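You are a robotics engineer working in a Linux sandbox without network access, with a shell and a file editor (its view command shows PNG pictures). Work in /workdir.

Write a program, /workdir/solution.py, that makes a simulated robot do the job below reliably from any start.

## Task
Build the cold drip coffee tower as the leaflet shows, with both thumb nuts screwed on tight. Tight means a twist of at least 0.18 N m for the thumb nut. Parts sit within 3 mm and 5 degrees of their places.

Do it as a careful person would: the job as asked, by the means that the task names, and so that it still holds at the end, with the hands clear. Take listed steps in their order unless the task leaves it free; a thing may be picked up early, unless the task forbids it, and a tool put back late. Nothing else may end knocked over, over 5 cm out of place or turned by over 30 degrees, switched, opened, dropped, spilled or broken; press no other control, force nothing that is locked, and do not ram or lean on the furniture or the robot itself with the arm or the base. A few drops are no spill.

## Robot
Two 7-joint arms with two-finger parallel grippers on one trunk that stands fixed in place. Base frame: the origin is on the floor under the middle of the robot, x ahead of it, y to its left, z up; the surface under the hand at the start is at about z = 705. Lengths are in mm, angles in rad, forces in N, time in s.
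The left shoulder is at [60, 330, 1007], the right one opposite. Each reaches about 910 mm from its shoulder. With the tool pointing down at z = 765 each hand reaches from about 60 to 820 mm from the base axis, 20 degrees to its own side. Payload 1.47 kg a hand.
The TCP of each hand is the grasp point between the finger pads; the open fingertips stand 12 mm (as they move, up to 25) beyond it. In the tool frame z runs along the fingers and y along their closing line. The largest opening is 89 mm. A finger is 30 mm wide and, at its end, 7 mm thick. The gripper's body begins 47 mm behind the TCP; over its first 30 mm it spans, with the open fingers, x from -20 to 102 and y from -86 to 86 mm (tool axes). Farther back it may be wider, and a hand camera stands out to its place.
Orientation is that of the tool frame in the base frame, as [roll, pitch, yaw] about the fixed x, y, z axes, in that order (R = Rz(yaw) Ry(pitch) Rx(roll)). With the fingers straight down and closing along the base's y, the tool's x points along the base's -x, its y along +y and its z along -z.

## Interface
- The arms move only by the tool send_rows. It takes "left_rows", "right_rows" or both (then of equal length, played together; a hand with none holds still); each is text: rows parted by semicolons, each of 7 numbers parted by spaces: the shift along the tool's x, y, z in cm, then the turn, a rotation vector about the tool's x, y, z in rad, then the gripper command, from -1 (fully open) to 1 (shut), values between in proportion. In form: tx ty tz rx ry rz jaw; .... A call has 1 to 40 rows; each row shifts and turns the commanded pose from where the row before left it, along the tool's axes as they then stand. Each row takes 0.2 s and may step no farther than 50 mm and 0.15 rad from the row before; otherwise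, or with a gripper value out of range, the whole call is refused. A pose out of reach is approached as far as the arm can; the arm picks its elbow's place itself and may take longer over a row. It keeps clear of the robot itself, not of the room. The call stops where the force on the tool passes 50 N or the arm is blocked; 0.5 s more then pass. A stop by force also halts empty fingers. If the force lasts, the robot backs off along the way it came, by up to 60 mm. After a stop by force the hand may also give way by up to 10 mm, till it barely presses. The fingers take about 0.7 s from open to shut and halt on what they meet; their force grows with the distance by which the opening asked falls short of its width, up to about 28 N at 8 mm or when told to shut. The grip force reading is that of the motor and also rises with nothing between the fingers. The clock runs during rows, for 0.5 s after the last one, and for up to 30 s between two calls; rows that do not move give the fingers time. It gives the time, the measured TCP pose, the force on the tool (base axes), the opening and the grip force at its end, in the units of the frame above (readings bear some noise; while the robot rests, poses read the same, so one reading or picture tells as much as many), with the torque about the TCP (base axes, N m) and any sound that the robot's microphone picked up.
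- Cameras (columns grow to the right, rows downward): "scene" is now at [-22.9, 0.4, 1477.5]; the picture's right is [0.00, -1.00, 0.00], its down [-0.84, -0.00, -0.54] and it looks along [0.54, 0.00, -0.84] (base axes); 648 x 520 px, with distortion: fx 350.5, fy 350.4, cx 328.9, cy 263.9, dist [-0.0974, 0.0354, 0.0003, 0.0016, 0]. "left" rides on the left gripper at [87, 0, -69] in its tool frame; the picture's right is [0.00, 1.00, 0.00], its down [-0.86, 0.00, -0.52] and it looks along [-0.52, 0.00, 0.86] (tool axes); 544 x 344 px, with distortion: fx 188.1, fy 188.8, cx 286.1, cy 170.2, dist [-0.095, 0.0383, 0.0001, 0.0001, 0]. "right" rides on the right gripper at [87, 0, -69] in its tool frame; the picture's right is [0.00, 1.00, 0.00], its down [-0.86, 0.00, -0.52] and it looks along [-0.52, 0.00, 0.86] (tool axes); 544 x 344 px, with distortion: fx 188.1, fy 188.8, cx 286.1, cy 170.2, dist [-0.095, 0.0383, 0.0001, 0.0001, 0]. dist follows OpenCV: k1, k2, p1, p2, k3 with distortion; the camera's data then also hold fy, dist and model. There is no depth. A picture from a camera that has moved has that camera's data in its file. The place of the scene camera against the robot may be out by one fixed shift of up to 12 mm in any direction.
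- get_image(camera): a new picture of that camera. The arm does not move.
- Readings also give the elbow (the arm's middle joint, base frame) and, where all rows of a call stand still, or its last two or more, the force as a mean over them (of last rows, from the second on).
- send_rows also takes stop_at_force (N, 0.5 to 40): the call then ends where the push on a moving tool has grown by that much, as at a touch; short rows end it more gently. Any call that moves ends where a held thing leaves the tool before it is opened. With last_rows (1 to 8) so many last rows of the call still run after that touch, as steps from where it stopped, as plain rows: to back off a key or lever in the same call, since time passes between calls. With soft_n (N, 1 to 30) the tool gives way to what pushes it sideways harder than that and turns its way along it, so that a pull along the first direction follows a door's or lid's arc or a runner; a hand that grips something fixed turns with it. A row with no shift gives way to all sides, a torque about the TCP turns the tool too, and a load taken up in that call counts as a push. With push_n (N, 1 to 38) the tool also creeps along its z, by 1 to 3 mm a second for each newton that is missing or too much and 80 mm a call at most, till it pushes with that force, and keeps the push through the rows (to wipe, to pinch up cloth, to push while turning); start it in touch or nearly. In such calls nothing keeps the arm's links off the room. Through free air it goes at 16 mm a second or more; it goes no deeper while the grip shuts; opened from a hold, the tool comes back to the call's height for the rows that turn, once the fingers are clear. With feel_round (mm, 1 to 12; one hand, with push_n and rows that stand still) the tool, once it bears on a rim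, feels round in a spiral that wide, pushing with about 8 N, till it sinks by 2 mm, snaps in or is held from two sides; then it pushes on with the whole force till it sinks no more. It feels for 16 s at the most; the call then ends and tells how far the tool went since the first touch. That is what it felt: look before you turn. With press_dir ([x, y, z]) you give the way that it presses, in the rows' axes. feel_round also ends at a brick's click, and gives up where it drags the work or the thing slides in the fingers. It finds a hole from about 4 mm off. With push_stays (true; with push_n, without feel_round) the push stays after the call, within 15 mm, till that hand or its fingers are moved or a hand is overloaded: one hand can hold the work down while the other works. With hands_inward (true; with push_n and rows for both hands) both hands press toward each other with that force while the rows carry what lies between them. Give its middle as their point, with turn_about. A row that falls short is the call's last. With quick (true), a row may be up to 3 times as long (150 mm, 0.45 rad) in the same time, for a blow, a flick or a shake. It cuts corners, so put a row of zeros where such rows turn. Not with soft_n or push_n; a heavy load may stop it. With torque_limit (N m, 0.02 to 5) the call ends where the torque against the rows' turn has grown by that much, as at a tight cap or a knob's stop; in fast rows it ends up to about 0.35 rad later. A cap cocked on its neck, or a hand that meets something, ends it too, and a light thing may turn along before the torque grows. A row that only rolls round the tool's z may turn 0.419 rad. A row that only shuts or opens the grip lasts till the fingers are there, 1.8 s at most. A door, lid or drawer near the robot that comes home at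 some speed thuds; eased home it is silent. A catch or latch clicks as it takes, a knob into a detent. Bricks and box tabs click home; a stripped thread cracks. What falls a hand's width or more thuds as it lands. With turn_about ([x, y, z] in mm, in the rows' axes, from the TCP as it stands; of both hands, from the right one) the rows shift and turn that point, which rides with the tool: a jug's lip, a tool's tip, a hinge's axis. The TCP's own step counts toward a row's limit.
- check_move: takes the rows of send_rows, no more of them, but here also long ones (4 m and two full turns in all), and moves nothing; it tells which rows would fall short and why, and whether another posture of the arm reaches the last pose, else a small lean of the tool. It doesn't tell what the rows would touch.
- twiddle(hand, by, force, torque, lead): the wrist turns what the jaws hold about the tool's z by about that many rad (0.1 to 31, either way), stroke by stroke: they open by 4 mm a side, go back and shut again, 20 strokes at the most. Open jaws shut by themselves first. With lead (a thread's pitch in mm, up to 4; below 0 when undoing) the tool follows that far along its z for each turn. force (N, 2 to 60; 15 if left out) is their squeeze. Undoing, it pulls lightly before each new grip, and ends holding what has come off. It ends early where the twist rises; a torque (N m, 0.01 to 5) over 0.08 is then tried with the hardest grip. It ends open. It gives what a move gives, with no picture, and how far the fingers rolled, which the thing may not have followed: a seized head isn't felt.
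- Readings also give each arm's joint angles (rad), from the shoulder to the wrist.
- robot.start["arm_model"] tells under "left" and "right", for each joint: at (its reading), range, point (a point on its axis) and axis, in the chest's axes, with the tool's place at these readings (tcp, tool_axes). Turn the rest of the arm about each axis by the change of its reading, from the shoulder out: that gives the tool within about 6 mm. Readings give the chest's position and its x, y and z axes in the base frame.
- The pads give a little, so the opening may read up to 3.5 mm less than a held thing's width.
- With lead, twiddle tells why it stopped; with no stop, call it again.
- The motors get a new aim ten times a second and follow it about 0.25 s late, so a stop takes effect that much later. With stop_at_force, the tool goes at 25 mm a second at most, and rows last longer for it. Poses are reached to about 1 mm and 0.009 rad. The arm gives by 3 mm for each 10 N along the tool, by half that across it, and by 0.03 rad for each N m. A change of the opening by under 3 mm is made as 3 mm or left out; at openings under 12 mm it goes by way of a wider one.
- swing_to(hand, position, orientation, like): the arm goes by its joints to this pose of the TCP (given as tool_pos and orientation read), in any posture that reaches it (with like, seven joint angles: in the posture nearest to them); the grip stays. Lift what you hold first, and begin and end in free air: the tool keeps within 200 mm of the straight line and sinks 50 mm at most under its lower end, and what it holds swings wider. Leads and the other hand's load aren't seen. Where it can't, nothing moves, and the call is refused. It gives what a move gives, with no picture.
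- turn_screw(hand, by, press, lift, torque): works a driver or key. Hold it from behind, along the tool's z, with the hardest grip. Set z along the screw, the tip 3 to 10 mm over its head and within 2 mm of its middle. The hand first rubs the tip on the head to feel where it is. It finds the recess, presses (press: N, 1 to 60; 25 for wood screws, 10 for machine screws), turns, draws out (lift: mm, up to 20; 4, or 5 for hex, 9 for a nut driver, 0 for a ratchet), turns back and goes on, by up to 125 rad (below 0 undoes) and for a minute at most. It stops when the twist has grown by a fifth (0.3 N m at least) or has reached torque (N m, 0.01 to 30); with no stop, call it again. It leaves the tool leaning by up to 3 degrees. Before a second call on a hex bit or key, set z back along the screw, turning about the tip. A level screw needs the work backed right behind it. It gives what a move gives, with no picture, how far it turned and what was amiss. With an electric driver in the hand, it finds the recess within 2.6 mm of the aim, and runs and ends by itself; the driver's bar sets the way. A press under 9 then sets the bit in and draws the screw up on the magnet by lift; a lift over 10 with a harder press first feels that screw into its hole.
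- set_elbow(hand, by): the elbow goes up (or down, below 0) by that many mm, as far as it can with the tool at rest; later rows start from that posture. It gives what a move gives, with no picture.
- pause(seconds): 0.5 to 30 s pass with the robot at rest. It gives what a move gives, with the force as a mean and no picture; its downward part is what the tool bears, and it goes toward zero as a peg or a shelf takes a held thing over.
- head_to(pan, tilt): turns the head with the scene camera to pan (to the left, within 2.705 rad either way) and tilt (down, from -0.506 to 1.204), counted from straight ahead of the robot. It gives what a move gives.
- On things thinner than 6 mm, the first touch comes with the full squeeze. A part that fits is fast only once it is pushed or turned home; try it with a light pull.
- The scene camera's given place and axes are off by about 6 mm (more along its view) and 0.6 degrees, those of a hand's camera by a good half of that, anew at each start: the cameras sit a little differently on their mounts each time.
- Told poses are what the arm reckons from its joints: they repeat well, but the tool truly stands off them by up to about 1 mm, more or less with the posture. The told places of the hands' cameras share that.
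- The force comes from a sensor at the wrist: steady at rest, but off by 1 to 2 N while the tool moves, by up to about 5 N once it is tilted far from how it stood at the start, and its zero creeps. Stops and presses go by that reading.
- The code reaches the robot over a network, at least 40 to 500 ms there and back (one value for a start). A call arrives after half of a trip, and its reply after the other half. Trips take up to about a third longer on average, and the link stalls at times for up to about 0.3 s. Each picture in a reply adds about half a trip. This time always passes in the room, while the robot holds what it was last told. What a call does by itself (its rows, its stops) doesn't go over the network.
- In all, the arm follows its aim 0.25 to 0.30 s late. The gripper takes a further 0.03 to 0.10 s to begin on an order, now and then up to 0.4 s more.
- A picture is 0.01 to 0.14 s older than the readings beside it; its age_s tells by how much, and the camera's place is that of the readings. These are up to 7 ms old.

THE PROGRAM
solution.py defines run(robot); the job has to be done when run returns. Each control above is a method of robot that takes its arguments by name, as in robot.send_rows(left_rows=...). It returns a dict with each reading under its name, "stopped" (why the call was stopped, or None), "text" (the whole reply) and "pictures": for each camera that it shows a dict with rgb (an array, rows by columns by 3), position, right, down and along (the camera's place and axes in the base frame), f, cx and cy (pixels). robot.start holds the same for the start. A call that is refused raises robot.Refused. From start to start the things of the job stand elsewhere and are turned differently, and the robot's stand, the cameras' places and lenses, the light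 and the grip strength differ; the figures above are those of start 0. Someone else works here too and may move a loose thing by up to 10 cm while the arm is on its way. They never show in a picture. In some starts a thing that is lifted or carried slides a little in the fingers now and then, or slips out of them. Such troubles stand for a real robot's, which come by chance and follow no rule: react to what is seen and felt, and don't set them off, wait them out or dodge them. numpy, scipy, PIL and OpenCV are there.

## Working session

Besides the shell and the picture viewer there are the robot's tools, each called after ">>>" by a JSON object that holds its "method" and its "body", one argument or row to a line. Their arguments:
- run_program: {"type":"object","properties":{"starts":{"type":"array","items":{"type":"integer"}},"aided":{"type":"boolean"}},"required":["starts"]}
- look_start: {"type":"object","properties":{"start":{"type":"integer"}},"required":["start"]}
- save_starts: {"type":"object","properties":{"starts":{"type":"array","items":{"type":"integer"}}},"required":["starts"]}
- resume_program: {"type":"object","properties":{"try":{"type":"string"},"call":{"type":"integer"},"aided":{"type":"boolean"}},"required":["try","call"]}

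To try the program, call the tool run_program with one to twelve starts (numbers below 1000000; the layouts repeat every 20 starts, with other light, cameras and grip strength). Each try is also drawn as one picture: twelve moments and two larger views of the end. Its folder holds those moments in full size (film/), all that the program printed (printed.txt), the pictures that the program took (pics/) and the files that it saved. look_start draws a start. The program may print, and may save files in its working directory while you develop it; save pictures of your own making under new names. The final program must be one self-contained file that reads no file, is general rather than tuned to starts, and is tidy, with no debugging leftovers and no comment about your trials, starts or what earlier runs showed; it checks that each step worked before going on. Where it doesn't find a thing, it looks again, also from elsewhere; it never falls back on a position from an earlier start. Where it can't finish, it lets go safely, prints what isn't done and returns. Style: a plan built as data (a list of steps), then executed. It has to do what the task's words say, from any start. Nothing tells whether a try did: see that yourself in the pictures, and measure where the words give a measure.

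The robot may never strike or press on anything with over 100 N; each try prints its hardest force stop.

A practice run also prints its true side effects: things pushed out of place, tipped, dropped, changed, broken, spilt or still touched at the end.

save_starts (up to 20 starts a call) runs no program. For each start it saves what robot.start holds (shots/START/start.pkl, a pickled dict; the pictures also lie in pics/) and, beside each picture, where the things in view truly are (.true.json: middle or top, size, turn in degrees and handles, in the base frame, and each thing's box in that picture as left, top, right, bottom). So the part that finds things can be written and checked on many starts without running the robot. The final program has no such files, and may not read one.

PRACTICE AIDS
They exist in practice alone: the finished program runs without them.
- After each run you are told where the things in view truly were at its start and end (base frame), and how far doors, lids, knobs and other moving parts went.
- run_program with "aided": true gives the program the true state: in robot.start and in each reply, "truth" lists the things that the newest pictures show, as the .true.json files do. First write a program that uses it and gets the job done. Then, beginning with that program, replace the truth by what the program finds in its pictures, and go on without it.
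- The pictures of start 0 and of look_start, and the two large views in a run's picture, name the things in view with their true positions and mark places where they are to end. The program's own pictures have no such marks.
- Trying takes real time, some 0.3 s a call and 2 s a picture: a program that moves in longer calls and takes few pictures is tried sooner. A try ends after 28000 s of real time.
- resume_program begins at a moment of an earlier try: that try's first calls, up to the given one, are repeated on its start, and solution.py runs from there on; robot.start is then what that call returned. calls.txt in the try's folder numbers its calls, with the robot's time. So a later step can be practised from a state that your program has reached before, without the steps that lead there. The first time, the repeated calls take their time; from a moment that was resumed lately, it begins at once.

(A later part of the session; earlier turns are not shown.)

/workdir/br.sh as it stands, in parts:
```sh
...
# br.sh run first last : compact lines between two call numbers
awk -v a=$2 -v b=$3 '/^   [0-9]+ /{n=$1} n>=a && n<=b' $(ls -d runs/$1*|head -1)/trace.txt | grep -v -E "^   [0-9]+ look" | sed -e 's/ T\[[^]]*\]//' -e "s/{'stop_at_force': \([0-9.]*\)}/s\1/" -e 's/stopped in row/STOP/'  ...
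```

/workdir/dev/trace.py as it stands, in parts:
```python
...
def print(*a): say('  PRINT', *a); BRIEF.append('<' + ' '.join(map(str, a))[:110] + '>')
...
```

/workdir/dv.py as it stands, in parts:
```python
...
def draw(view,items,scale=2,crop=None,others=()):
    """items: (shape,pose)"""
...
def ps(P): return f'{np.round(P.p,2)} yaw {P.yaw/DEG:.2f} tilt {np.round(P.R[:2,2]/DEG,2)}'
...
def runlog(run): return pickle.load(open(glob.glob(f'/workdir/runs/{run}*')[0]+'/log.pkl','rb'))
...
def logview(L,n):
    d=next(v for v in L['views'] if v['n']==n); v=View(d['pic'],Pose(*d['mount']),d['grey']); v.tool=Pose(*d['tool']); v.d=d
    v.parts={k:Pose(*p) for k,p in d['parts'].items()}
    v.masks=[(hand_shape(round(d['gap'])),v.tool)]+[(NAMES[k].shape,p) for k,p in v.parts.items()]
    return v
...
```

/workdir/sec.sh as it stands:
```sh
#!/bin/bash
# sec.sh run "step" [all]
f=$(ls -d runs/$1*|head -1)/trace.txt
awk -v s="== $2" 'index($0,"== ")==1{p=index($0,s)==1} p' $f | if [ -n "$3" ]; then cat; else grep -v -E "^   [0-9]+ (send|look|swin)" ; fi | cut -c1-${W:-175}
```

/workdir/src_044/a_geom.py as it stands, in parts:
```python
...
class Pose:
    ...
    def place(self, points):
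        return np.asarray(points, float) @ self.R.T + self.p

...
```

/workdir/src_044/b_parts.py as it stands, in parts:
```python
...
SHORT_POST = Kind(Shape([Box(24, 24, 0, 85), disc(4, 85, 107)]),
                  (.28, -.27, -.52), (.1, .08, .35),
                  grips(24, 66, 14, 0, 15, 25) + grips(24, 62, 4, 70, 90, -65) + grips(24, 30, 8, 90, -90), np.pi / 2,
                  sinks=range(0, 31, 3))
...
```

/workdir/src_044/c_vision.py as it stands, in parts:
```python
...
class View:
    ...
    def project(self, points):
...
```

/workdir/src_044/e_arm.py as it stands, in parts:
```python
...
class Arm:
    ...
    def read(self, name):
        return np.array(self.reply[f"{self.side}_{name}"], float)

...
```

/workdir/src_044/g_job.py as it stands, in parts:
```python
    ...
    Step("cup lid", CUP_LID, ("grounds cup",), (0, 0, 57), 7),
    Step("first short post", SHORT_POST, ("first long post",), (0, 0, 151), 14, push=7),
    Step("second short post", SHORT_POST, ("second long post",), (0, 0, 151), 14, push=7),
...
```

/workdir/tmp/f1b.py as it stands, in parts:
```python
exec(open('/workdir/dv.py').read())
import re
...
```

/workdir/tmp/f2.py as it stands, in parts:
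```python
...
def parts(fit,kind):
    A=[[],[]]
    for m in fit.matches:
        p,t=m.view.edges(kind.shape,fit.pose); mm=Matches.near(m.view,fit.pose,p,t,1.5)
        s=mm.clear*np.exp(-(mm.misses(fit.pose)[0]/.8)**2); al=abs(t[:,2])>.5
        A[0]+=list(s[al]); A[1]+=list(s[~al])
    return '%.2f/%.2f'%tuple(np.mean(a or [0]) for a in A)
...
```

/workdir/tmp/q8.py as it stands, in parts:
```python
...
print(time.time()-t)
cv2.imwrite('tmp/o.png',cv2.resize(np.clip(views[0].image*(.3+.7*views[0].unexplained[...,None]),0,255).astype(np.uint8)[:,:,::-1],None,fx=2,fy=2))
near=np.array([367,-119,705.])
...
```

```bash
cd /workdir && cat src/e_arm.py
```

```text
# ---------------------------------------------------------------- arms

CAMERA = Pose([86.7, 0, -68.8], turn([-0.4258, -0.425, 1.5285]))       # a hand's camera in its tool frame
WIDEST = 89.0                   # the fingers' opening
FOLDED, STRETCHED = 200, 635    # how near to the shoulder and how far from it the wrist is taken


def line(start, goal, count):
    """Poses from start to goal. A wide turn goes by way of the hand's middle position, never round the back."""
    middle = start.R if norm(turn_of(goal.R @ start.R.T)) < 90 * DEG else tool_axes(0)
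    first, last = turn_of(start.R @ middle.T), turn_of(goal.R @ middle.T)
    return [Pose(start.p + share * (goal.p - start.p), turn(first + share * (last - first)) @ middle)
            for share in np.linspace(0, 1, count + 1)]


def backed_off(tool, by):
    """The pose from which the open fingers come down past what they are to grip."""
    return tool.moved(by * unit(UP - tool.R[2, 1] * tool.R[:, 1]))


def awkward(tool):
    """Whether the hand lies flat or faces backward, so that straight moves may not lead there."""
    return tool.tilt < 135 * DEG or abs(tool.yaw) > 125 * DEG


class Arm:
    def __init__(self, robot, side):
        self.robot, self.side, self.reply = robot, side, robot.start
        self.model = {key: np.array(value, float) for key, value in robot.start["arm_model"][side].items()}
        self.chest = Pose(robot.start["chest position"], np.transpose(robot.start["chest axes"]))
        self.shoulder = self.chest.place(self.model["point"][0])
        self.outward = np.sign(self.shoulder[1])
        self.mount, self.grey = Pose(), (85, 85, 85)        # the camera's true seat and its view of the base's grey
        self.bias = np.zeros(3)                             # the tool's place by its camera, less its reading
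        self.opening = WIDEST
        self.cramped = False                                # whether its last move fell short
        self.holds, self.held = None, Pose()                # the part in the fingers and its pose in the tool frame
        self.grip, self.origin = None, None                 # how and where it was gripped,
        self.first_held, self.outline = None, None          # and its pose and its edges as they showed then

    def read(self, name):
        return np.array(self.reply[f"{self.side}_{name}"], float)

    @property
    def pose(self):
        return Pose(self.read("tool_pos") + self.bias, Rotation.from_euler("xyz", self.read("orientation")).as_matrix())

    @property
    def gap(self):
        return float(self.read("finger_gap"))

    @property
    def force(self):
        return self.read("wrist_force")

    def forward(self, angles):
        """The tool's pose, and each joint's axis and point."""
        frame, axes, points = self.chest, [], []
        for axis, point, angle in zip(self.model["axis"], self.model["point"], angles - self.model["at"]):
            axes.append(frame.R @ axis)
            points.append(frame.place(point))
            spin = turn(axis * angle)
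            frame = frame @ Pose(point - spin @ point, spin)
        return frame @ Pose(self.model["tcp"], self.model["tool_axes"].T), np.array(axes), np.array(points)

    def solve(self, pose, angles):
        """The joint angles near the given ones that reach the pose, or None."""
        middle = self.model["range"].mean(1)
        for _ in range(30):
            tool, axes, points = self.forward(angles)
            miss = np.r_[pose.p - tool.p, 300 * turn_of(pose.R @ tool.R.T)]
            if norm(miss) < 0.5:
                return angles
            slopes = np.vstack([np.cross(axes, tool.p - points).T, 300 * axes.T])
            change = slopes.T @ np.linalg.solve(slopes @ slopes.T + 100 * np.eye(6), miss)
            angles = middle + wrap(angles + change / max(1, np.abs(change).max() / 0.3) - middle)
        return None

    def posture(self, pose):
        """Joint angles that reach the pose with ease, the elbow up and the wrist not bent back; or None."""
        way, (low, high) = pose.p - 240 * pose.R[:, 2] - self.shoulder, self.model["range"].T
        facing = np.arctan2(way[1], way[0]) * self.model["axis"][0][2]
        for swivel, twist in product((0, 0.8, -0.8), (0, 2, -2)) if norm(way) < 720 else ():
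            angles = self.solve(pose, np.array([facing - swivel, 0.2, swivel, 1.8, twist, 1.2, 0]))
            if angles is not None and np.minimum(angles - low, high - angles).min() > 0.15 and angles[5] > -0.2:
                if FOLDED < norm(self.forward(angles)[2][4] - self.shoulder) < STRETCHED:
                    return angles
        return None

    def arc(self, start, goal, count):
        """The poses that a swing passes, or none where an end is out of reach."""
        first, last = self.solve(start, self.read("joint angles")), self.posture(goal)
        if first is None or last is None:
            return []
        return [self.forward(angles)[0] for angles in np.linspace(first, last, count + 1)]

    def take(self, reply):
        self.reply = reply
        if self.holds and (self.gap < self.grip.width - 5 or "left the tool" in (reply["stopped"] or "")):
            part, self.holds = self.holds, None
            part.pose = self.pose @ self.held
            part.lose()
            raise Setback(f"the {part.name} slipped out of the fingers")
        return reply["stopped"]

    def send(self, rows, **options):
        jaw = 1 - 2 * self.opening / WIDEST
        text = ";".join(" ".join(f"{value:.5f}" for value in (*row, jaw)) for row in rows)
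        return self.take(self.robot.send_rows(**{f"{self.side}_rows": text}, **options))

    def move(self, goal, step=45.0, **options):
        """Goes straight to the goal in rows of `step` mm. Tells why it stopped short, if it did."""
        start, self.cramped = self.pose, False
        ends = line(start, goal, 8)
        angle = sum(norm(turn_of(a.R.T @ b.R)) for a, b in zip(ends, ends[1:]))
        poses = line(start, goal, int(max(norm(goal.p - start.p) / step, angle / 0.13)) + 1)
        rows = [np.r_[a.local(b.p) / 10, turn_of(a.R.T @ b.R)] for a, b in zip(poses, poses[1:])]
        rows.append(np.zeros(6))
        for first in range(0, len(rows), 40):
            stopped = self.send(rows[first:first + 40], **options)
            if stopped:
                return stopped
        self.cramped = norm(self.pose.p - goal.p) > 8 or norm(turn_of(self.pose.R @ goal.R.T)) > 0.1
        return "it fell short" if self.cramped else None

    def go(self, goal, step=45.0):
        """A move through what should be free air."""
        stopped = self.move(goal, step)
        if stopped:
            raise (OutOfReach if self.cramped else Setback)(f"the {self.side} arm stopped on its way: {stopped}")

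    def shift(self, by, step=45.0, **options):
        return self.move(self.pose.moved(by), step, **options)

    def roll(self, by, step, **options):
        """Turns the hand about its own axis, clockwise. Tells whether the twist rose to its limit."""
        count = int(abs(by) / step) + 1
        return "torque" in (self.send([np.r_[np.zeros(5), by / count]] * count + [np.zeros(6)], **options) or "")

    def open_to(self, opening):
        self.opening = float(np.clip(opening, 0, WIDEST))
        self.send([np.zeros(6)] * 2)

    def swing(self, goal):
        """Goes to the goal joint by joint, into the posture with the elbow up."""
        orientation = Rotation.from_matrix(goal.R).as_euler("xyz").tolist()
        stopped = self.take(self.robot.swing_to(hand=self.side, position=goal.p.tolist(), orientation=orientation,
                                                like=self.posture(goal).tolist()))
        if stopped:
            raise Setback(f"the {self.side} arm stopped on its way: {stopped}")

    def look(self):
        view = View(self.robot.get_image(camera=self.side)["pictures"][self.side], self.mount, self.grey)
        self.bias = (view.told @ CAMERA.inverse()).p - self.read("tool_pos")
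        view.masks.append((hand_shape(round(self.gap)), self.pose))
        return view
```

```bash
cd /workdir && ./sec.sh 044_start248 "second short post" all | sed -e 's/ T\[[^]]*\]//' -e "s/{'stop_at_force': \([0-9.]*\)}/s\1/" -e 's/stopped in row/STOP/' -e 's/  */ /g' | cut -c1-170 | head -60; cat > tmp/v1.py <<'EOF'
exec(open('/workdir/dv.py').read())
L=runlog(sys.argv[1]); ims=[]
for n in map(int,sys.argv[2:]):
    v=logview(L,n); im=np.clip(v.image,0,255).astype(np.uint8)[:,:,::-1].copy(); cv2.putText(im,str(n),(5,20),0,.7,(0,255,255),2); ims.append(im)
while len(ims)%3: ims.append(ims[0]*0)
cv2.imwrite('tmp/o.png',np.vstack([np.hstack(ims[i:i+3]) for i in range(0,len(ims),3)]))
EOF
python3 tmp/v1.py 044_start248 291 296 302 309 314 316 325 336 342
```

```text
== second short post at call 309
 pick second short post right grip 0 [ 495.7 -411.2 709.1] y6.9 t[0. 0.] tilt 0
 310 send r [ 426.8 -151.2 1019.8] F[ 0.1 0.3 -0.3] gap 88.4 j6 1.3 el 1303 
 311 send r [ 494.8 -410.1 1019.1] F[ 0.1 0.5 -0.4] gap 88.4 j6 1.2 el 1304 
 312 send r [ 494.7 -410.4 924.3] F[ 0.1 0.3 -0.3] gap 88.4 j6 1.0 el 1302 
 313 send r [ 494.7 -410.5 924.6] F[ 0. 0.3 -0.2] gap 40.0 j6 1.0 el 1302 
 314 look
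 stays True [0.54] 0.54
 track second short post moved [ 0.1 -0.3 -0. ] [ 495.7 -411.5 709. ] y5.9 t[0.1 0. ] true None
 315 send r [ 494.9 -410. 854.6] F[ 0.2 0.4 -0.3] gap 40.0 j6 0.8 el 1295 s6 
 316 look
 stays True [0.51] 0.51
 track second short post moved [ 0.1 -0.2 -0.1] [ 495.8 -411.7 708.9] y5.6 t[ 0.2 -0. ] true None
 317 send r [ 494.1 -411.7 785.9] F[ 0.2 0.4 -0.4] gap 40.0 j6 0.6 el 1281 s6 
 318 look
 track second short post moved [ 0. -0. 0.] [ 495.9 -411.8 709. ] y5.2 t[ 0.2 -0.2] true None
 319 send r [ 494.2 -411.6 786.1] F[ 0.1 0.3 -0.3] gap 24.0 j6 0.6 el 1281 
 320 look
 321 send r [ 494.5 -411.7 811.3] F[ 0. 0.4 -0.7] gap 24.0 j6 0.6 el 1287 
 322 send r [ 494.9 -412.2 1080.2] F[ 0.2 0.4 -0.7] gap 24.0 j6 1.4 el 1304 
 323 send r [ 422.1 -12.3 1081.1] F[ 0.2 0.2 -0.6] gap 24.0 j6 1.4 el 1300 
 324 send r [ 422.4 -11.8 1000.6] F[ 0.4 0.4 -0.5] gap 24.0 j6 1.2 el 1299 
 325 look
 held d [0. 0. 0.] [0. 0. 0.] is [423.7 -12.3 923.5] y92.3 t[-0.1 0.3] 0.53 0.54 true None
 seat d [-0.1 -0.1 -0.1] [423.7 -11.7 865.3] y92.1 t[0. 0.] 
 326 send r [ 422.5 -11.9 1000.8] F[ 0.4 0.4 -0.7] gap 24.0 j6 1.2 el 1299 
 327 send r [423. -11.2 976.5] F[ 0.3 0.4 -0.7] gap 24.0 j6 1.1 el 1298 s6 
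 328 look
 held d [0. 0. 0.] [0. 0. 0.] is [423.9 -11. 899. ] y92.3 t[-0.1 -0.2] 0.57 0.57 true None
 seat d [-0.2 0.3 -0. ] [423.5 -11.4 865.2] y91.8 t[0. 0.] 
 329 send r [423. -11. 976.6] F[ 0.2 0.5 -0.5] gap 24.0 j6 1.1 el 1298 
 330 send r [422.6 -11.8 964.5] F[ 0.3 0.4 -0.6] gap 24.0 j6 1.1 el 1297 s6 
 331 look
 held d [0. 0. 0.] [0. 0. 0.] is [423.8 -12.5 887.3] y91.8 t[-0.1 0.4] 0.5 0.52 true None
 seat d [-0.3 0.1 -0. ] [423.2 -11.3 865.2] y91.1 t[0. 0.] 
 332 send r [421.7 -10.5 959.7] F[ 0.2 0.4 -0.6] gap 24.0 j6 1.1 el 1297 s3 
 lined up, off [-0.2 0.1 0.3]
 333 send r [422.1 -10.6 943.2] F[0.2 0.1 0.4] gap 24.0 j6 1.0 el 1295 s7 STOP 22 (right hand): the force on the tool change
 TEXT heard: thud | STOP 22 (right hand): the force on the tool changed by as much as was asked; the commanded pose now lies on the row's line, as far along as 
 lowered to 0.8 for -5.0 STOP
 334 send r [422. -10.6 943.1] F[ 0.1 0.5 -0.2] gap 34.1 j6 1.0 el 1295 
 335 send r [421.4 -11. 987.9] F[ 0.2 0.6 -0.2] gap 34.1 j6 1.2 el 1298 
 336 send r [421.4 -10.9 987.8] F[ 0.2 0.5 -0.2] gap 88.9 j6 1.2 el 1298 
 337 look
 placed [423.4 -11.3 865.3] y92.1 t[0.1 0.3] off [ 0.2 -0.1 0.1] [0.41] true NoneTraceback (most recent call last):
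  File "/workdir/tmp/v1.py", line 4, in <module>
    v=logview(L,n); im=np.clip(v.image,0,255).astype(np.uint8)[:,:,::-1].copy(); cv2.putText(im,str(n),(5,20),0,.7,(0,255,255),2); ims.append(im)
  File "<string>", line 29, in logview
StopIteration
```

```bash
cd /workdir && python3 tmp/v1.py 044_start248 302 309 314 320 325 328 331 337 342; grep -n "heard" runs/044_start*/trace.txt | cut -c1-120
```

```text
runs/044_start241/trace.txt:730:      TEXT heard: thud
runs/044_start248/trace.txt:496:      TEXT heard: thud | stopped in row 22 (right hand): the force on the tool changed b
```

View /workdir/tmp/o.png

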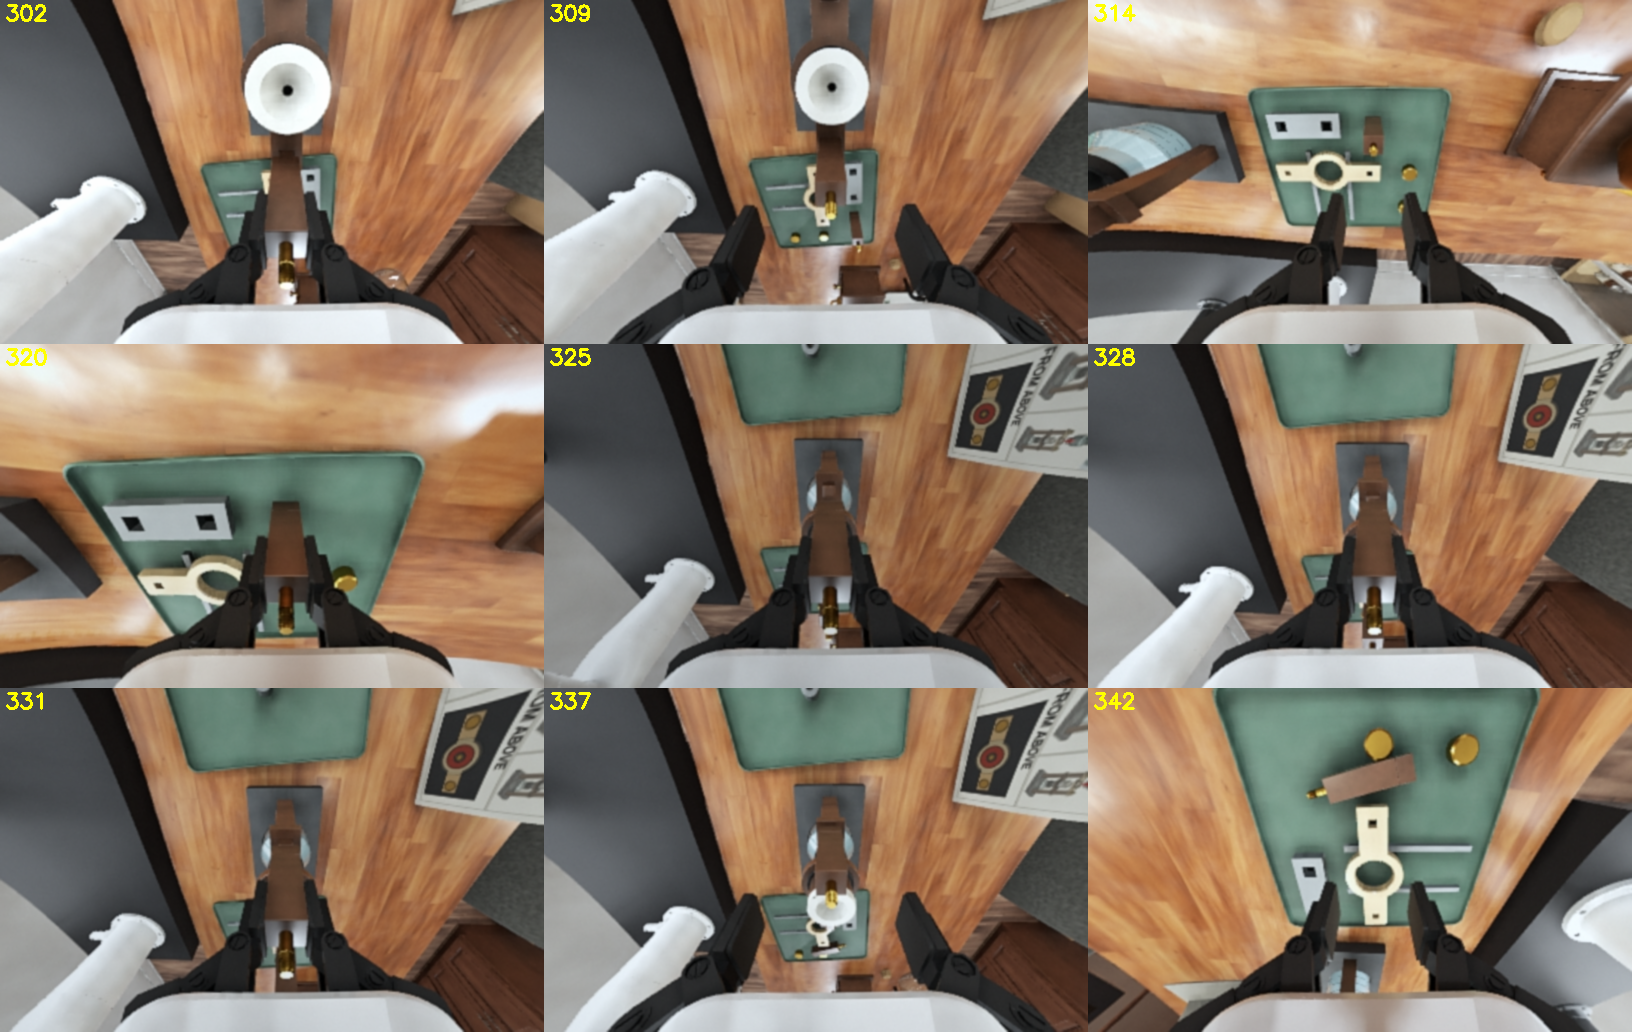

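```bash
cd /workdir && cat > tmp/v2.py <<'EOF'
exec(open('/workdir/dv.py').read())
L=runlog('044_start248'); ims=[]
for n in (309,314,316,325,328,331,337):
    v=logview(L,n); P=logview(L,314).parts['first short post']
    c=v.project(P.place(np.array([[0,0,55.]])))[0]; print(n,c,v.camera.p, v.d['pic'].get('age_s'))
    im=draw(v,[],4); 
    for q in v.project(P.place(np.array([[0,0,0.],[0,0,85],[0,0,107]]))): cv2.circle(im,tuple(np.round(q*4).astype(int)),3,(255,0,255),-1)
    im=cv2.copyMakeBorder(im,400,400,400,400,0); x,y=np.clip((c*4+400).astype(int),200,[im.shape[1]-200,im.shape[0]-200]); im=im[y-200:y+200,x-200:x+200].copy(); cv2.putText(im,str(n),(5,20),0,.7,(0,255,255),2); ims.append(im)
ims.append(ims[0]*0)
cv2.imwrite('tmp/o.png',np.vstack([np.hstack(ims[:4]),np.hstack(ims[4:])]))
EOF
python3 tmp/v2.py; sed -n 325,340p runs/044_start248/calls.txt | cut -c1-200; grep -n "heard" runs/044_start248/trace.txt | cut -c1-600
```

```text
309 [286.15 172.56] [ 425.31  -60.52 1062.81] 0.025
314 [-247.72  306.12] [ 585.   -399.05  999.13] 0.036
316 [-2393.2   1503.42] [ 586.56 -400.64  928.09] 0.025
325 [284.46 254.71] [ 419.21   78.26 1074.82] 0.028
328 [284.33 273.18] [ 419.41   78.32 1050.95] 0.047
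331 [285.45 280.95] [ 420.35   78.36 1038.52] 0.047
337 [286.22 263.6 ] [ 419.15   79.57 1061.81] 0.024
325 635.0 s get_image
326 637.3 s send_rows
327 639.3 s send_rows
328 639.5 s get_image
329 641.8 s send_rows
330 643.4 s send_rows
331 643.6 s get_image
332 646.4 s send_rows
333 651.6 s send_rows
334 653.0 s send_rows
335 655.0 s send_rows
336 656.5 s send_rows
337 656.8 s get_image
338 659.0 s send_rows
339 664.8 s send_rows
340 667.0 s send_rows
496:      TEXT heard: thud | stopped in row 22 (right hand): the force on the tool changed by as much as was asked; the commanded pose now lies on the row's line, as far along as the tool got
```

View /workdir/tmp/o.png

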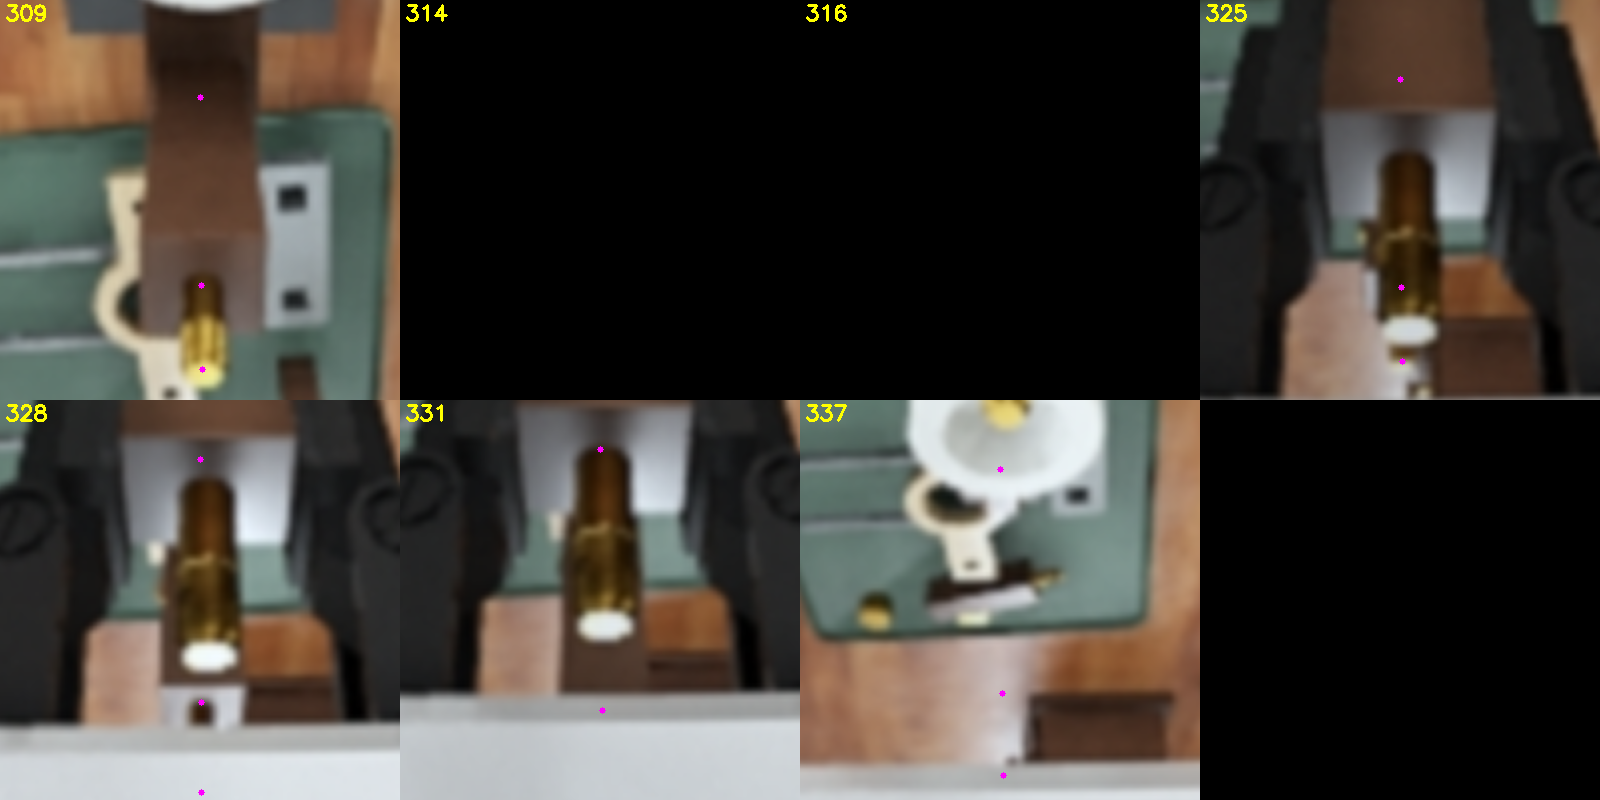

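```bash
cd /workdir && ./sec.sh 044_start251 "first thumb nut" all | sed -e 's/ T\[[^]]*\]//' -e "s/{'stop_at_force': \([0-9.]*\)}/s\1/" -e 's/stopped in row/STOP/' -e 's/  */ /g' | cut -c1-170 | head -70; ls runs/044_start251 runs/044_start251/film
```

```text
== first thumb nut at call 380
 pick first thumb nut right grip 0 [ 467.1 -497.7 709.7] y-15.0 t[-0. 0.] tilt 0
 381 send r [ 466.2 -497.8 991.7] F[ 0. -0.7 0.7] gap 88.8 j6 1.2 el 1304 
 382 send r [ 466.9 -497.2 837.8] F[ 0.7 -0.5 0.4] gap 88.8 j6 0.7 el 1293 
 383 send r [ 466.9 -497.4 838.1] F[ 0.9 -0.6 0.4] gap 42.4 j6 0.7 el 1293 
 384 look
 stays True [0.45] 0.47
 track first thumb nut moved [ 0.2 -0.1 -0. ] [ 467.3 -497.8 709.7] y-15.0 t[-0. -0.] true None
 385 send r [ 466.6 -499. 768.4] F[ 0.9 -1. 1.2] gap 42.4 j6 0.5 el 1274 s6 
 386 look
 stays True [0.46] 0.55
 track first thumb nut moved [ 0.1 -0.3 -0.2] [ 467.4 -498. 709.5] y-15.0 t[-0. -0.] true None
 387 send r [ 467.8 -498.9 740.1] F[ 0.3 -0.6 1. ] gap 42.4 j6 0.5 el 1262 s6 
 388 look
 track first thumb nut moved [-0.1 -0.2 -0.2] [ 467.3 -498.2 709.3] y-15.0 t[-0.1 -0. ] true None
 389 send r [ 467.5 -498.8 739.7] F[ 0.4 -0.9 0.9] gap 25.6 j6 0.5 el 1262 
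 390 look
 391 send r [ 467.6 -498.7 765.4] F[ 0.5 -0.7 0.3] gap 25.6 j6 0.5 el 1273 
 392 send r [ 467.5 -498.5 959.5] F[ 0.1 -0.7 0.3] gap 25.6 j6 1.1 el 1303 
 393 send r [ 507.9 -172. 1047.3] F[ 0.5 -0.6 0.3] gap 25.6 j6 1.3 el 1301 
 394 look
 held d [0. 0. 0.] [0. 0. 0.] is [ 507.7 -172.3 1017. ] y3.8 t[ 0.1 -0. ] 0.71 0.72 true None
 seat d [0.1 1.1 0. ] [ 577.3 -166.2 962.3] y94.0 t[0. 0.] 
 395 send r [ 577.6 -165.9 1047.5] F[ 0.2 -1.2 0.2] gap 25.6 j6 1.4 el 1276 
 396 send r [ 577.7 -165.7 1022.3] F[ 0.1 -0.7 0.3] gap 25.6 j6 1.3 el 1276 s6 
 397 look
 held d [0. 0. 0.] [0. 0. 0.] is [ 577.7 -166. 992.1] y4.2 t[ 0.1 -0. ] 0.72 0.74 true None
 seat d [ 1.6 -0.3 0. ] [ 578.9 -166.5 962.4] y93.5 t[0. 0.] 
 398 send r [ 578.6 -166.5 1022.1] F[ 0.2 -0.2 0.4] gap 25.6 j6 1.3 el 1275 
 399 send r [ 578.7 -166.6 1010.4] F[ 0.8 -0.6 0.3] gap 25.6 j6 1.3 el 1275 s6 
 400 look
 held d [0. 0. 0.] [0. 0. 0.] is [ 578.7 -166.5 980.4] y4.2 t[ 0.1 -0. ] 0.74 0.75 true None
 seat d [ 0.9 -0.4 -0. ] [ 579.8 -166.9 962.4] y91.6 t[0. 0.] 
 401 send r [ 579.9 -166.2 1005.7] F[ 0.1 -0.7 1. ] gap 25.6 j6 1.3 el 1274 s3 
 402 send r [ 580. -167.6 1005.5] F[ 0.2 -0.9 0.8] gap 25.6 j6 1.3 el 1274 s3 
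 lined up, off [ 0.2 -0.6 0.2]
 403 send r [ 579.7 -167.3 1003.4] F[ 0.5 -0.9 1.5] gap 25.6 j6 1.3 el 1274 s3.0 STOP 6 (right hand): the force on the tool ch
 lowered to 11.1 for -5.0 STOP
 404 send r [ 579.4 -167.5 1003.4] F[ 0.4 -0.6 0.2] gap 25.6 j6 1.3 el 1278 {'torque_limit': 0.08} 
 405 send r [ 579.3 -166.8 1003.4] F[ 0.6 -0.7 1. ] gap 34.0 j6 1.3 el 1278 
 406 send r [ 579.6 -167.7 1003.2] F[ 0.4 -0.4 0.9] gap 34.0 j6 1.3 el 1270 
 407 send r [ 578.9 -167.3 1000.8] F[ 0.2 -0.8 0.8] gap 34.0 j6 1.3 el 1269 
 408 send r [ 578.9 -167.4 1000.7] F[ 0.5 -0.8 0.9] gap 18.0 j6 1.3 el 1269 
 PRINT first thumb nut: the first thumb nut slipped out of the fingers
 find_again first thumb nut [ 579.3 -166.6 979.3]
 409 send r [ 578.8 -167.4 1000.7] F[ 0.2 -0.7 0.7] gap 42.4 j6 1.3 el 1269 
 410 send r [ 578.8 -167.4 1000.7] F[ 0.2 -0.6 0.5] gap 42.4 j6 1.3 el 1269 
 411 send r [ 578.7 -167.5 1019.1] F[ 0.7 -0.5 0.8] gap 42.4 j6 1.3 el 1271 
 412 send r [ 549.5 -97. 1034.3] F[ 0.4 -0.8 0.8] gap 42.4 j6 0.9 el 1301 
 413 look
 414 send r [ 549.2 -237.4 1034.9] F[0.6 0. 0.8] gap 42.4 j6 0.8 el 1301 
 415 look
 416 send r [ 469.4 -167.5 1019.3] F[ 0.5 -1.1 0.6] gap 42.4 j6 0.9 el 1285 
 417 look
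 418 send r [ 380.1 -497.6 1089.4] F[ 0.8 -0.9 0.6] gap 42.4 j6 1.3 el 1287 
 419 swin r [ 380. -496.8 1090.4] F[ 0.4 -0.6 0.2] gap 42.4 j6 1.3 el 1287 
 420 send l [ 521.9 112.3 1025.7] F[-0.3 0.1 -0.3] gap 88.8 j6 0.7 el 1304 
 422 send l [502.1 303. 960.5] F[ 0.2 0.1 -0.4] gap 88.8 j6 0.5 el 1301 
 424 send l [433.1 202.7 975.2] F[-0.1 0.2 -0.3] gap 88.8 j6 0.6 el 1283 
 426 send l [ 381.2 303.1 1090.3] F[-0.2 0.1 0. ] gap 88.8 j6 1.3 el 1268 
 427 swin l [ 380.1 303.1 1090.3] F[-0.2 0.2 -0.3] gap 88.8 j6 1.3 el 1268 
 428 send r [ 522.2 -308. 994.1] F[ 0.4 -1.1 0.8] gap 42.4 j6 0.6 el 1299 
 430 send r [ 502.6 -498.9 959.3] F[ 0.9 -1.1 1.2] gap 42.4 j6 0.5 el 1304 
 432 send r [ 432.4 -397.7 975. ] F[ 0.6 -0.3 1.1] gap 42.4 j6 0.6 el 1275 
 434 send r [ 380.3 -498.8 1090. ] F[ 0.6 -0.5 0.4] gap 42.4 j6 1.3 el 1287 
 435 swin r [ 380.4 -497.5 1089.7] F[ 0.4 -0.5 0.7] gap 42.4 j6 1.3 el 1287 
 436 send l [ 452.5 1.4 1004.9] F[ 0. 0.3 -0.1] gap 88.8 j6 1.1 el 1299 
 438 send l [ 472. 233. 1004.8] F[0.1 0.1 0.1] gap 88.8 j6 1.0 el 1302 
 440 send l [ 553.3 202. 1034.5] F[-0.1 0.2 -0.2] gap 88.8 j6 0.6 el 1304 
 442 send l [ 380.3 303.6 1090.3] F[-0.1 0. -0.1] gap 88.8 j6 1.3 el 1268 
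runs/044_start251:
calls.txt
film
film.png
log.pkl
pics
printed.txt
solution.py
states.pkl
trace.txt

runs/044_start251/film:
00_0s.png
01_22s.png
02_57s.png
03_111s.png
04_140s.png
05_181s.png
06_256s.png
07_324s.png
08_405s.png
09_500s.png
10_698s.png
11_804s.png
```

```bash
cd /workdir && cat > tmp/v3.py <<'EOF'
exec(open('/workdir/dv.py').read())
L=runlog('044_start251'); ims=[]
ns=[v['n'] for v in L['views'] if 340<v['n']<418]; print(ns)
P=logview(L,394).parts['first short post']
for n in (379,380,394,397,400,413,415,417):
    if n not in ns: n=max(k for k in ns if k<n)
    v=logview(L,n); Q=v.parts['first short post']
    c=v.project(P.place(np.array([[0,0,95.]])))[0]; S=6
    im=draw(v,[(SHORT_POST.shape,Q)],S); 
    im=cv2.copyMakeBorder(im,400,400,400,400,0); x,y=np.clip((c*S+400).astype(int),200,[im.shape[1]-200,im.shape[0]-200]); im=im[y-200:y+200,x-200:x+200].copy(); cv2.putText(im,str(n),(5,20),0,.7,(0,255,255),2); ims.append(im)
    print(n,ps(Q))
cv2.imwrite('tmp/o.png',np.vstack([np.hstack(ims[:4]),np.hstack(ims[4:])]))
EOF
python3 tmp/v3.py; grep -E "seat d|placed" runs/044_start251/trace.txt | tail -22 | cut -c1-200
```

```text
[341, 345, 348, 351, 354, 356, 359, 361, 364, 366, 370, 372, 375, 380, 384, 386, 388, 390, 394, 397, 400, 413, 415, 417]
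375 [ 577.38 -167.57  865.34] yaw 94.01 tilt [-0.06  0.17]
380 [ 577.38 -167.57  865.34] yaw 94.01 tilt [-0.06  0.17]
394 [ 577.38 -167.57  865.34] yaw 94.01 tilt [-0.06  0.17]
397 [ 577.44 -166.46  865.35] yaw 94.01 tilt [-0.06  0.18]
400 [ 579.02 -166.89  865.36] yaw 93.47 tilt [-0.05  0.24]
413 [ 579.85 -167.57  865.36] yaw 91.65 tilt [-0.02  0.39]
415 [ 579.85 -167.57  865.36] yaw 91.65 tilt [-0.02  0.39]
417 [ 579.85 -167.57  865.36] yaw 91.65 tilt [-0.02  0.39]
  seat d [ 0.1 -0.  -0.1] [571.3 -97.4 839.5] y-27.2 t[0. 0.] 
  seat d [ 0.2  0.  -0.1] [571.5 -97.4 839.4] y-27.2 t[0. 0.] 
  placed [572.9 -98.4 839.4] y-27.3 t[ 0. -0.] off [ 1.3 -0.9 -0. ] [0.2] true None
  seat d [ 0.7 -0.5  0.7] [572.  -98.1 893.1] y-27.2 t[0. 0.] 
  seat d [ 0.2 -0.1  0.2] [572.2 -98.1 893.3] y-27.3 t[0. 0.] 
  seat d [ 0.1 -0.1 -0.2] [572.3 -98.2 893.1] y-27.3 t[0. 0.] 
  placed [572.2 -97.9 892.8] y-27.6 t[ 0. -0.] off [-0.1  0.3 -0.3] [0.71] true None
  seat d [ 0.7 -1.5  0. ] [ 576.9 -168.5  865.6] y3.2 t[0. 0.] 
  seat d [0.1 0.  0. ] [ 577.1 -168.5  865.6] y3.0 t[0. 0.] 
  seat d [-0.  0.  0.] [ 577.  -168.5  865.6] y2.9 t[0. 0.] 
  placed [ 577.3 -167.5  865.5] y93.6 t[-0.   0.1] off [ 0.2  1.  -0.2] [0.28] true None
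  seat d [-0.  -0.1 -0.1] [569.3 -28.1 865.1] y3.9 t[0. 0.] 
  seat d [-0.   0.2 -0.1] [569.3 -27.9 865. ] y4.0 t[0. 0.] 
  seat d [-0.4  0.7 -0.1] [568.9 -27.2 865. ] y3.7 t[0. 0.] 
  placed [568.9 -27.2 864.9] y95.5 t[0.3 0.1] off [ 0.   0.1 -0.1] [0.4] true None
  seat d [-0.  -0.1 -0.1] [573.3 -97.2 950.1] y93.2 t[0. 0.] ['[ 577.3 -167.5  865.4] y93.9 t[-0.   0.1]', '[568.7 -27.4 864.8] y95.2 t[0.4 0.2]']
  seat d [-0.  -0.  -0.1] [573.3 -97.3 950. ] y93.3 t[0. 0.] ['[ 577.4 -167.6  865.3] y94.0 t[-0.1  0.2]', '[568.6 -27.6 864.7] y94.9 t[0.5 0.2]']
  seat d [-0.1 -0.1  0. ] [573.2 -97.4 950.1] y93.3 t[0. 0.] ['[ 577.4 -167.6  865.3] y94.0 t[-0.1  0.2]', '[568.5 -27.8 864.8] y94.0 t[0.5 0.3]']
  placed [572.4 -97.4 950.6] y93.6 t[0.  0.5] off [-0.9 -0.   0.5] [0.33] true None
  seat d [0.1 1.1 0. ] [ 577.3 -166.2  962.3] y94.0 t[0. 0.] 
  seat d [ 1.6 -0.3  0. ] [ 578.9 -166.5  962.4] y93.5 t[0. 0.] 
  seat d [ 0.9 -0.4 -0. ] [ 579.8 -166.9  962.4] y91.6 t[0. 0.] 
```

View /workdir/tmp/o.png

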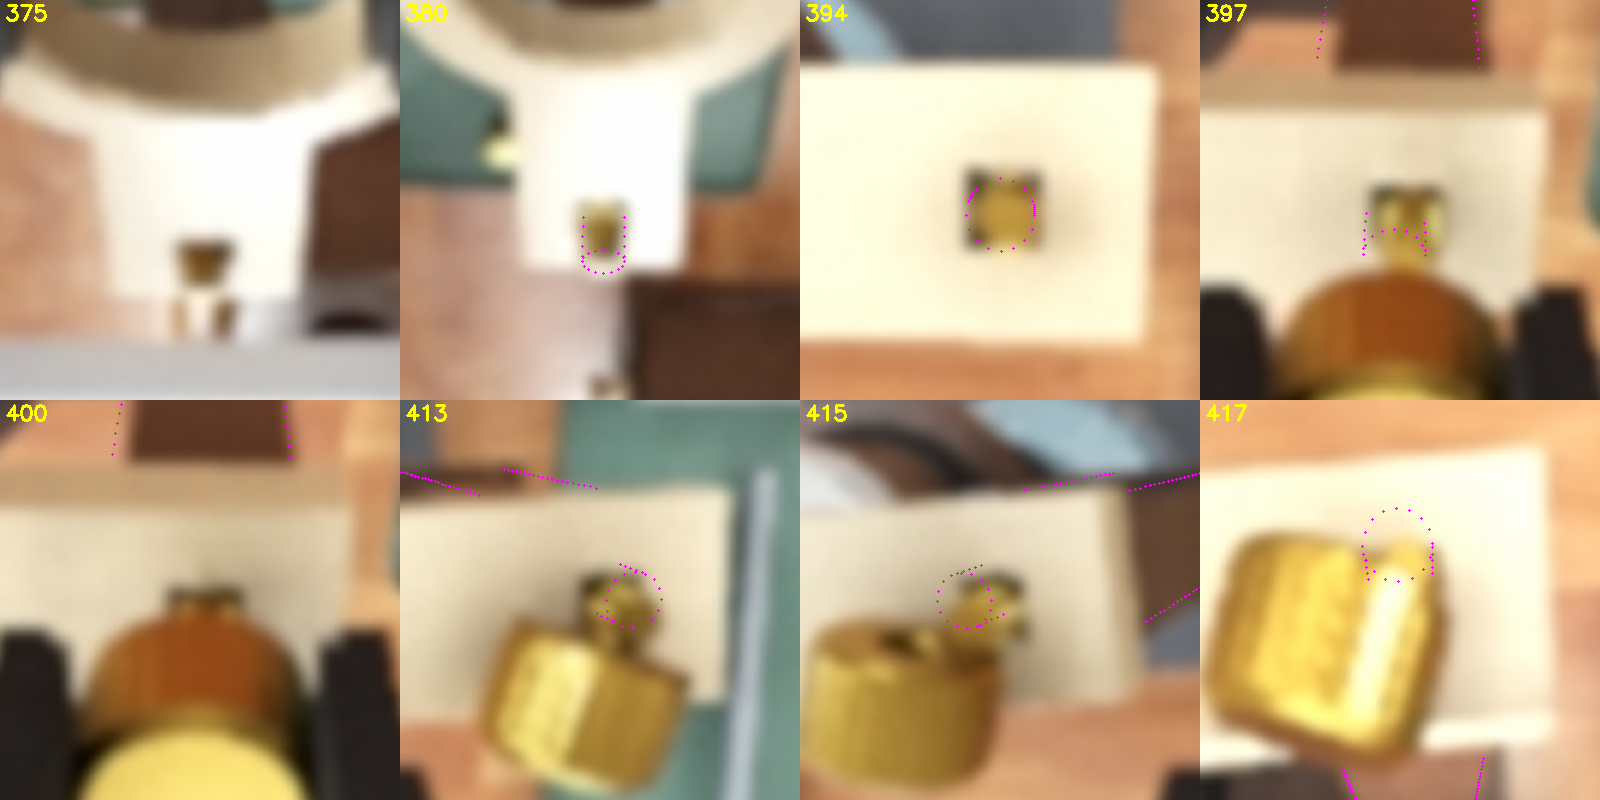

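```bash
cd /workdir && cat > tmp/n1.py <<'EOF'
import glob,re,numpy as np
for d in sorted(glob.glob('runs/04[0-4]*')):
    try: t=open(d+'/trace.txt').read()
    except: continue
    out=[]
    for sec in t.split('== ')[1:]:
        if 'thumb nut' not in sec.split('\n')[0]: continue
        ds=[np.array([float(x) for x in m.split()]) for m in re.findall(r'seat d \[([^\]]*)\]',sec)]
        lo=re.findall(r'lowered to ([-\d.]+) for -5',sec)
        sl=re.findall(r'held d \[([^\]]*)\]',sec)
        if ds: out.append(f"{lo[-1] if lo else '-':>5} d1 {np.hypot(*ds[-3][:2]):.1f} d23 ({(ds[-1]+ds[-2])[0]:4.1f},{(ds[-1]+ds[-2])[1]:4.1f}) n{sec.count('torque_limit')}")
    print(d[5:],' | '.join(out))
EOF
python3 tmp/n1.py; grep -n "NUT\b" -A3 src/b_parts.py | head -20; grep -n "SHORT_POST\|FLASK_SHELF" -A3 src/b_parts.py
```

```text
040_start103   6.9 d1 0.8 d23 (-0.3, 0.5) n17 |   7.4 d1 0.5 d23 (-0.4,-0.3) n17
040_start118   8.3 d1 0.7 d23 (-1.2, 0.0) n19 |   6.6 d1 0.1 d23 (-0.4,-0.8) n19
041_start200   7.1 d1 1.7 d23 ( 0.5, 0.1) n17 |   6.1 d1 0.4 d23 ( 0.0, 0.5) n17
041_start201   9.8 d1 0.6 d23 ( 0.4,-0.5) n18 |   9.4 d1 0.1 d23 ( 2.0,-0.2) n17
041_start202   8.0 d1 0.5 d23 ( 0.4,-0.4) n17 |   7.3 d1 0.2 d23 ( 0.5,-1.7) n17
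041_start203   7.4 d1 1.0 d23 (-0.1, 0.8) n20 |   7.5 d1 0.3 d23 ( 0.4, 0.1) n19
041_start204   7.0 d1 1.1 d23 (-0.2,-0.9) n18 |   8.5 d1 0.5 d23 ( 0.5,-0.5) n17
041_start205   8.0 d1 1.5 d23 ( 0.3,-0.2) n17 |   7.5 d1 0.2 d23 ( 0.7,-1.2) n17
041_start206 
041_start207 
041_start208   7.8 d1 1.0 d23 (-0.6,-0.6) n17 |   9.6 d1 0.3 d23 ( 0.3,-0.2) n18
041_start209   8.8 d1 0.9 d23 ( 0.0,-0.2) n21 |   7.4 d1 0.3 d23 (-0.6,-0.1) n20
041_start210   8.5 d1 1.0 d23 (-0.2, 0.2) n18 |   8.0 d1 0.5 d23 ( 1.5,-0.9) n17
041_start211   7.0 d1 0.6 d23 ( 0.1,-0.2) n18 |   7.6 d1 0.2 d23 ( 1.4, 0.1) n17
042_start212   8.4 d1 0.9 d23 ( 0.5, 0.3) n20 |   7.8 d1 0.1 d23 (-0.2,-0.3) n19
042_start213   5.3 d1 0.2 d23 (-1.6, 0.5) n18 |   9.8 d1 0.9 d23 ( 1.3,-0.1) n17
042_start214   8.1 d1 1.1 d23 ( 0.9,-0.1) n18 |   6.7 d1 0.1 d23 ( 0.0,-0.9) n17
042_start215   7.1 d1 0.1 d23 ( 0.5,-0.3) n17 |   7.7 d1 0.6 d23 (-0.0,-0.6) n18
042_start216 
042_start217   8.8 d1 0.1 d23 ( 1.4, 1.0) n17 |   8.6 d1 1.2 d23 (-0.2, 0.3) n17
042_start218   7.8 d1 0.5 d23 (-0.2, 0.2) n17 |   7.6 d1 0.1 d23 (-0.3,-1.1) n17
042_start219  10.7 d1 0.8 d23 ( 0.5,-0.3) n18 |   7.3 d1 0.3 d23 ( 0.2,-0.4) n17
042_start221   7.8 d1 0.3 d23 ( 0.2,-0.1) n17 |   8.8 d1 0.3 d23 ( 1.0,-0.8) n17
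042_start226   7.5 d1 0.8 d23 (-0.1,-0.2) n18 |   7.8 d1 0.2 d23 ( 0.1, 0.0) n17
042_start227   8.6 d1 1.0 d23 ( 0.7,-0.4) n17 |   7.7 d1 0.3 d23 ( 0.4,-0.7) n17
042_start229   7.6 d1 0.9 d23 ( 1.0,-0.8) n18 |   4.6 d1 0.5 d23 (-0.1,-0.4) n17
043_start225 
043_start230   7.4 d1 0.3 d23 ( 0.5, 0.1) n17 |   7.0 d1 0.4 d23 (-0.1,-0.1) n17
043_start231   7.4 d1 0.9 d23 ( 0.1, 0.4) n18 |   6.8 d1 0.4 d23 (-0.3,-1.4) n17
043_start232   5.8 d1 0.4 d23 ( 0.2,-0.1) n17 |   8.1 d1 0.2 d23 ( 0.6, 0.1) n17
043_start233   6.8 d1 0.5 d23 ( 0.3,-0.2) n18 |  10.3 d1 0.6 d23 ( 0.1,-0.2) n17
043_start234   7.7 d1 1.1 d23 ( 0.6,-0.1) n17 |   8.6 d1 0.1 d23 ( 0.9,-0.7) n17
043_start235   4.4 d1 0.4 d23 (-0.2,-0.4) n17 |   7.7 d1 1.4 d23 (-0.4,-0.3) n18
043_start236   7.4 d1 1.2 d23 (-0.1, 0.2) n17 |   6.6 d1 0.4 d23 (-0.2,-1.0) n17
043_start237   8.0 d1 0.1 d23 ( 0.4,-0.4) n17 |  10.5 d1 1.3 d23 (-1.5,-0.5) n18
043_start238   7.7 d1 0.4 d23 (-0.6,-0.3) n17 |   7.1 d1 0.2 d23 ( 0.1,-0.5) n17
043_start239   8.3 d1 1.4 d23 (-1.2, 1.0) n18 |   8.0 d1 0.4 d23 ( 0.5, 0.1) n18
043_start256   7.7 d1 0.9 d23 ( 0.4,-0.2) n20 |   6.3 d1 0.3 d23 (-0.5,-1.1) n19
044_start240   8.5 d1 1.1 d23 ( 0.1,-0.2) n18 |   9.3 d1 0.2 d23 (-0.6,-0.5) n17
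044_start241   6.8 d1 0.1 d23 ( 0.1,-0.4) n17 |   9.0 d1 0.2 d23 ( 0.3, 0.3) n18
044_start242   9.4 d1 1.3 d23 ( 0.1,-0.1) n17 |   7.1 d1 0.3 d23 (-0.9,-1.5) n17
044_start243  10.4 d1 1.9 d23 ( 0.0,-0.3) n18 |   8.2 d1 0.3 d23 ( 0.1,-0.4) n17
044_start244   8.0 d1 0.8 d23 (-0.1,-0.3) n18 |   7.6 d1 0.4 d23 (-1.0,-0.3) n17
044_start245   6.9 d1 0.5 d23 (-0.5,-0.5) n17 |   7.7 d1 0.1 d23 (-0.3,-0.6) n17
044_start246   8.3 d1 0.5 d23 (-0.2,-0.2) n18 |   7.1 d1 0.1 d23 ( 0.8,-0.7) n18
044_start247   7.9 d1 0.9 d23 ( 0.2,-0.2) n17 |   7.3 d1 0.4 d23 (-0.5,-1.9) n17
044_start248  -5.8 d1 0.4 d23 (-0.1, 0.8) n0
044_start249   9.5 d1 1.4 d23 ( 0.0, 2.2) n17 |   7.6 d1 0.2 d23 (-0.7, 0.7) n18
044_start250   6.8 d1 0.1 d23 (-0.1, 0.1) n17 |   6.0 d1 0.4 d23 (-0.9,-0.2) n17
044_start251  11.1 d1 1.1 d23 ( 2.5,-0.7) n1
72:NUT = Kind(Shape([Round((0, 0), (13, 0), (13, 15.8), (11, 18), (0, 18))], step=2),
73-           (.21, -.74, .05), (.12, .2, .6), grips(26, 18, 12, 0),
74-           shifts=grips(26, 17.8, 5.5, 66) + grips(26, 9, 9, 90, -90) + grips(26, 0.2, 5.5, -114))
75-JUG = Kind(Shape([Round((0, 0), (41, 0), (41, 45), (26, 63), (26, 80), (23.7, 80), (23.7, 60), (0, 60))]),
64:SHORT_POST = Kind(Shape([Box(24, 24, 0, 85), disc(4, 85, 107)]),
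65-                  (.28, -.27, -.52), (.1, .08, .35),
66-                  grips(24, 66, 14, 0, 15, 25) + grips(24, 62, 4, 70, 90, -65) + grips(24, 30, 8, 90, -90), np.pi / 2,
67-                  sinks=range(0, 31, 3))
--
70:FLASK_SHELF = Kind(shelf(36, 24.5, 10), (.08, -.17, .65), (.06, .08, .3),
71-                   grips(32, 12, 10, 0, along=53), np.pi, .15, (0,))
72-NUT = Kind(Shape([Round((0, 0), (13, 0), (13, 15.8), (11, 18), (0, 18))], step=2),
73-           (.21, -.74, .05), (.12, .2, .6), grips(26, 18, 12, 0),
```

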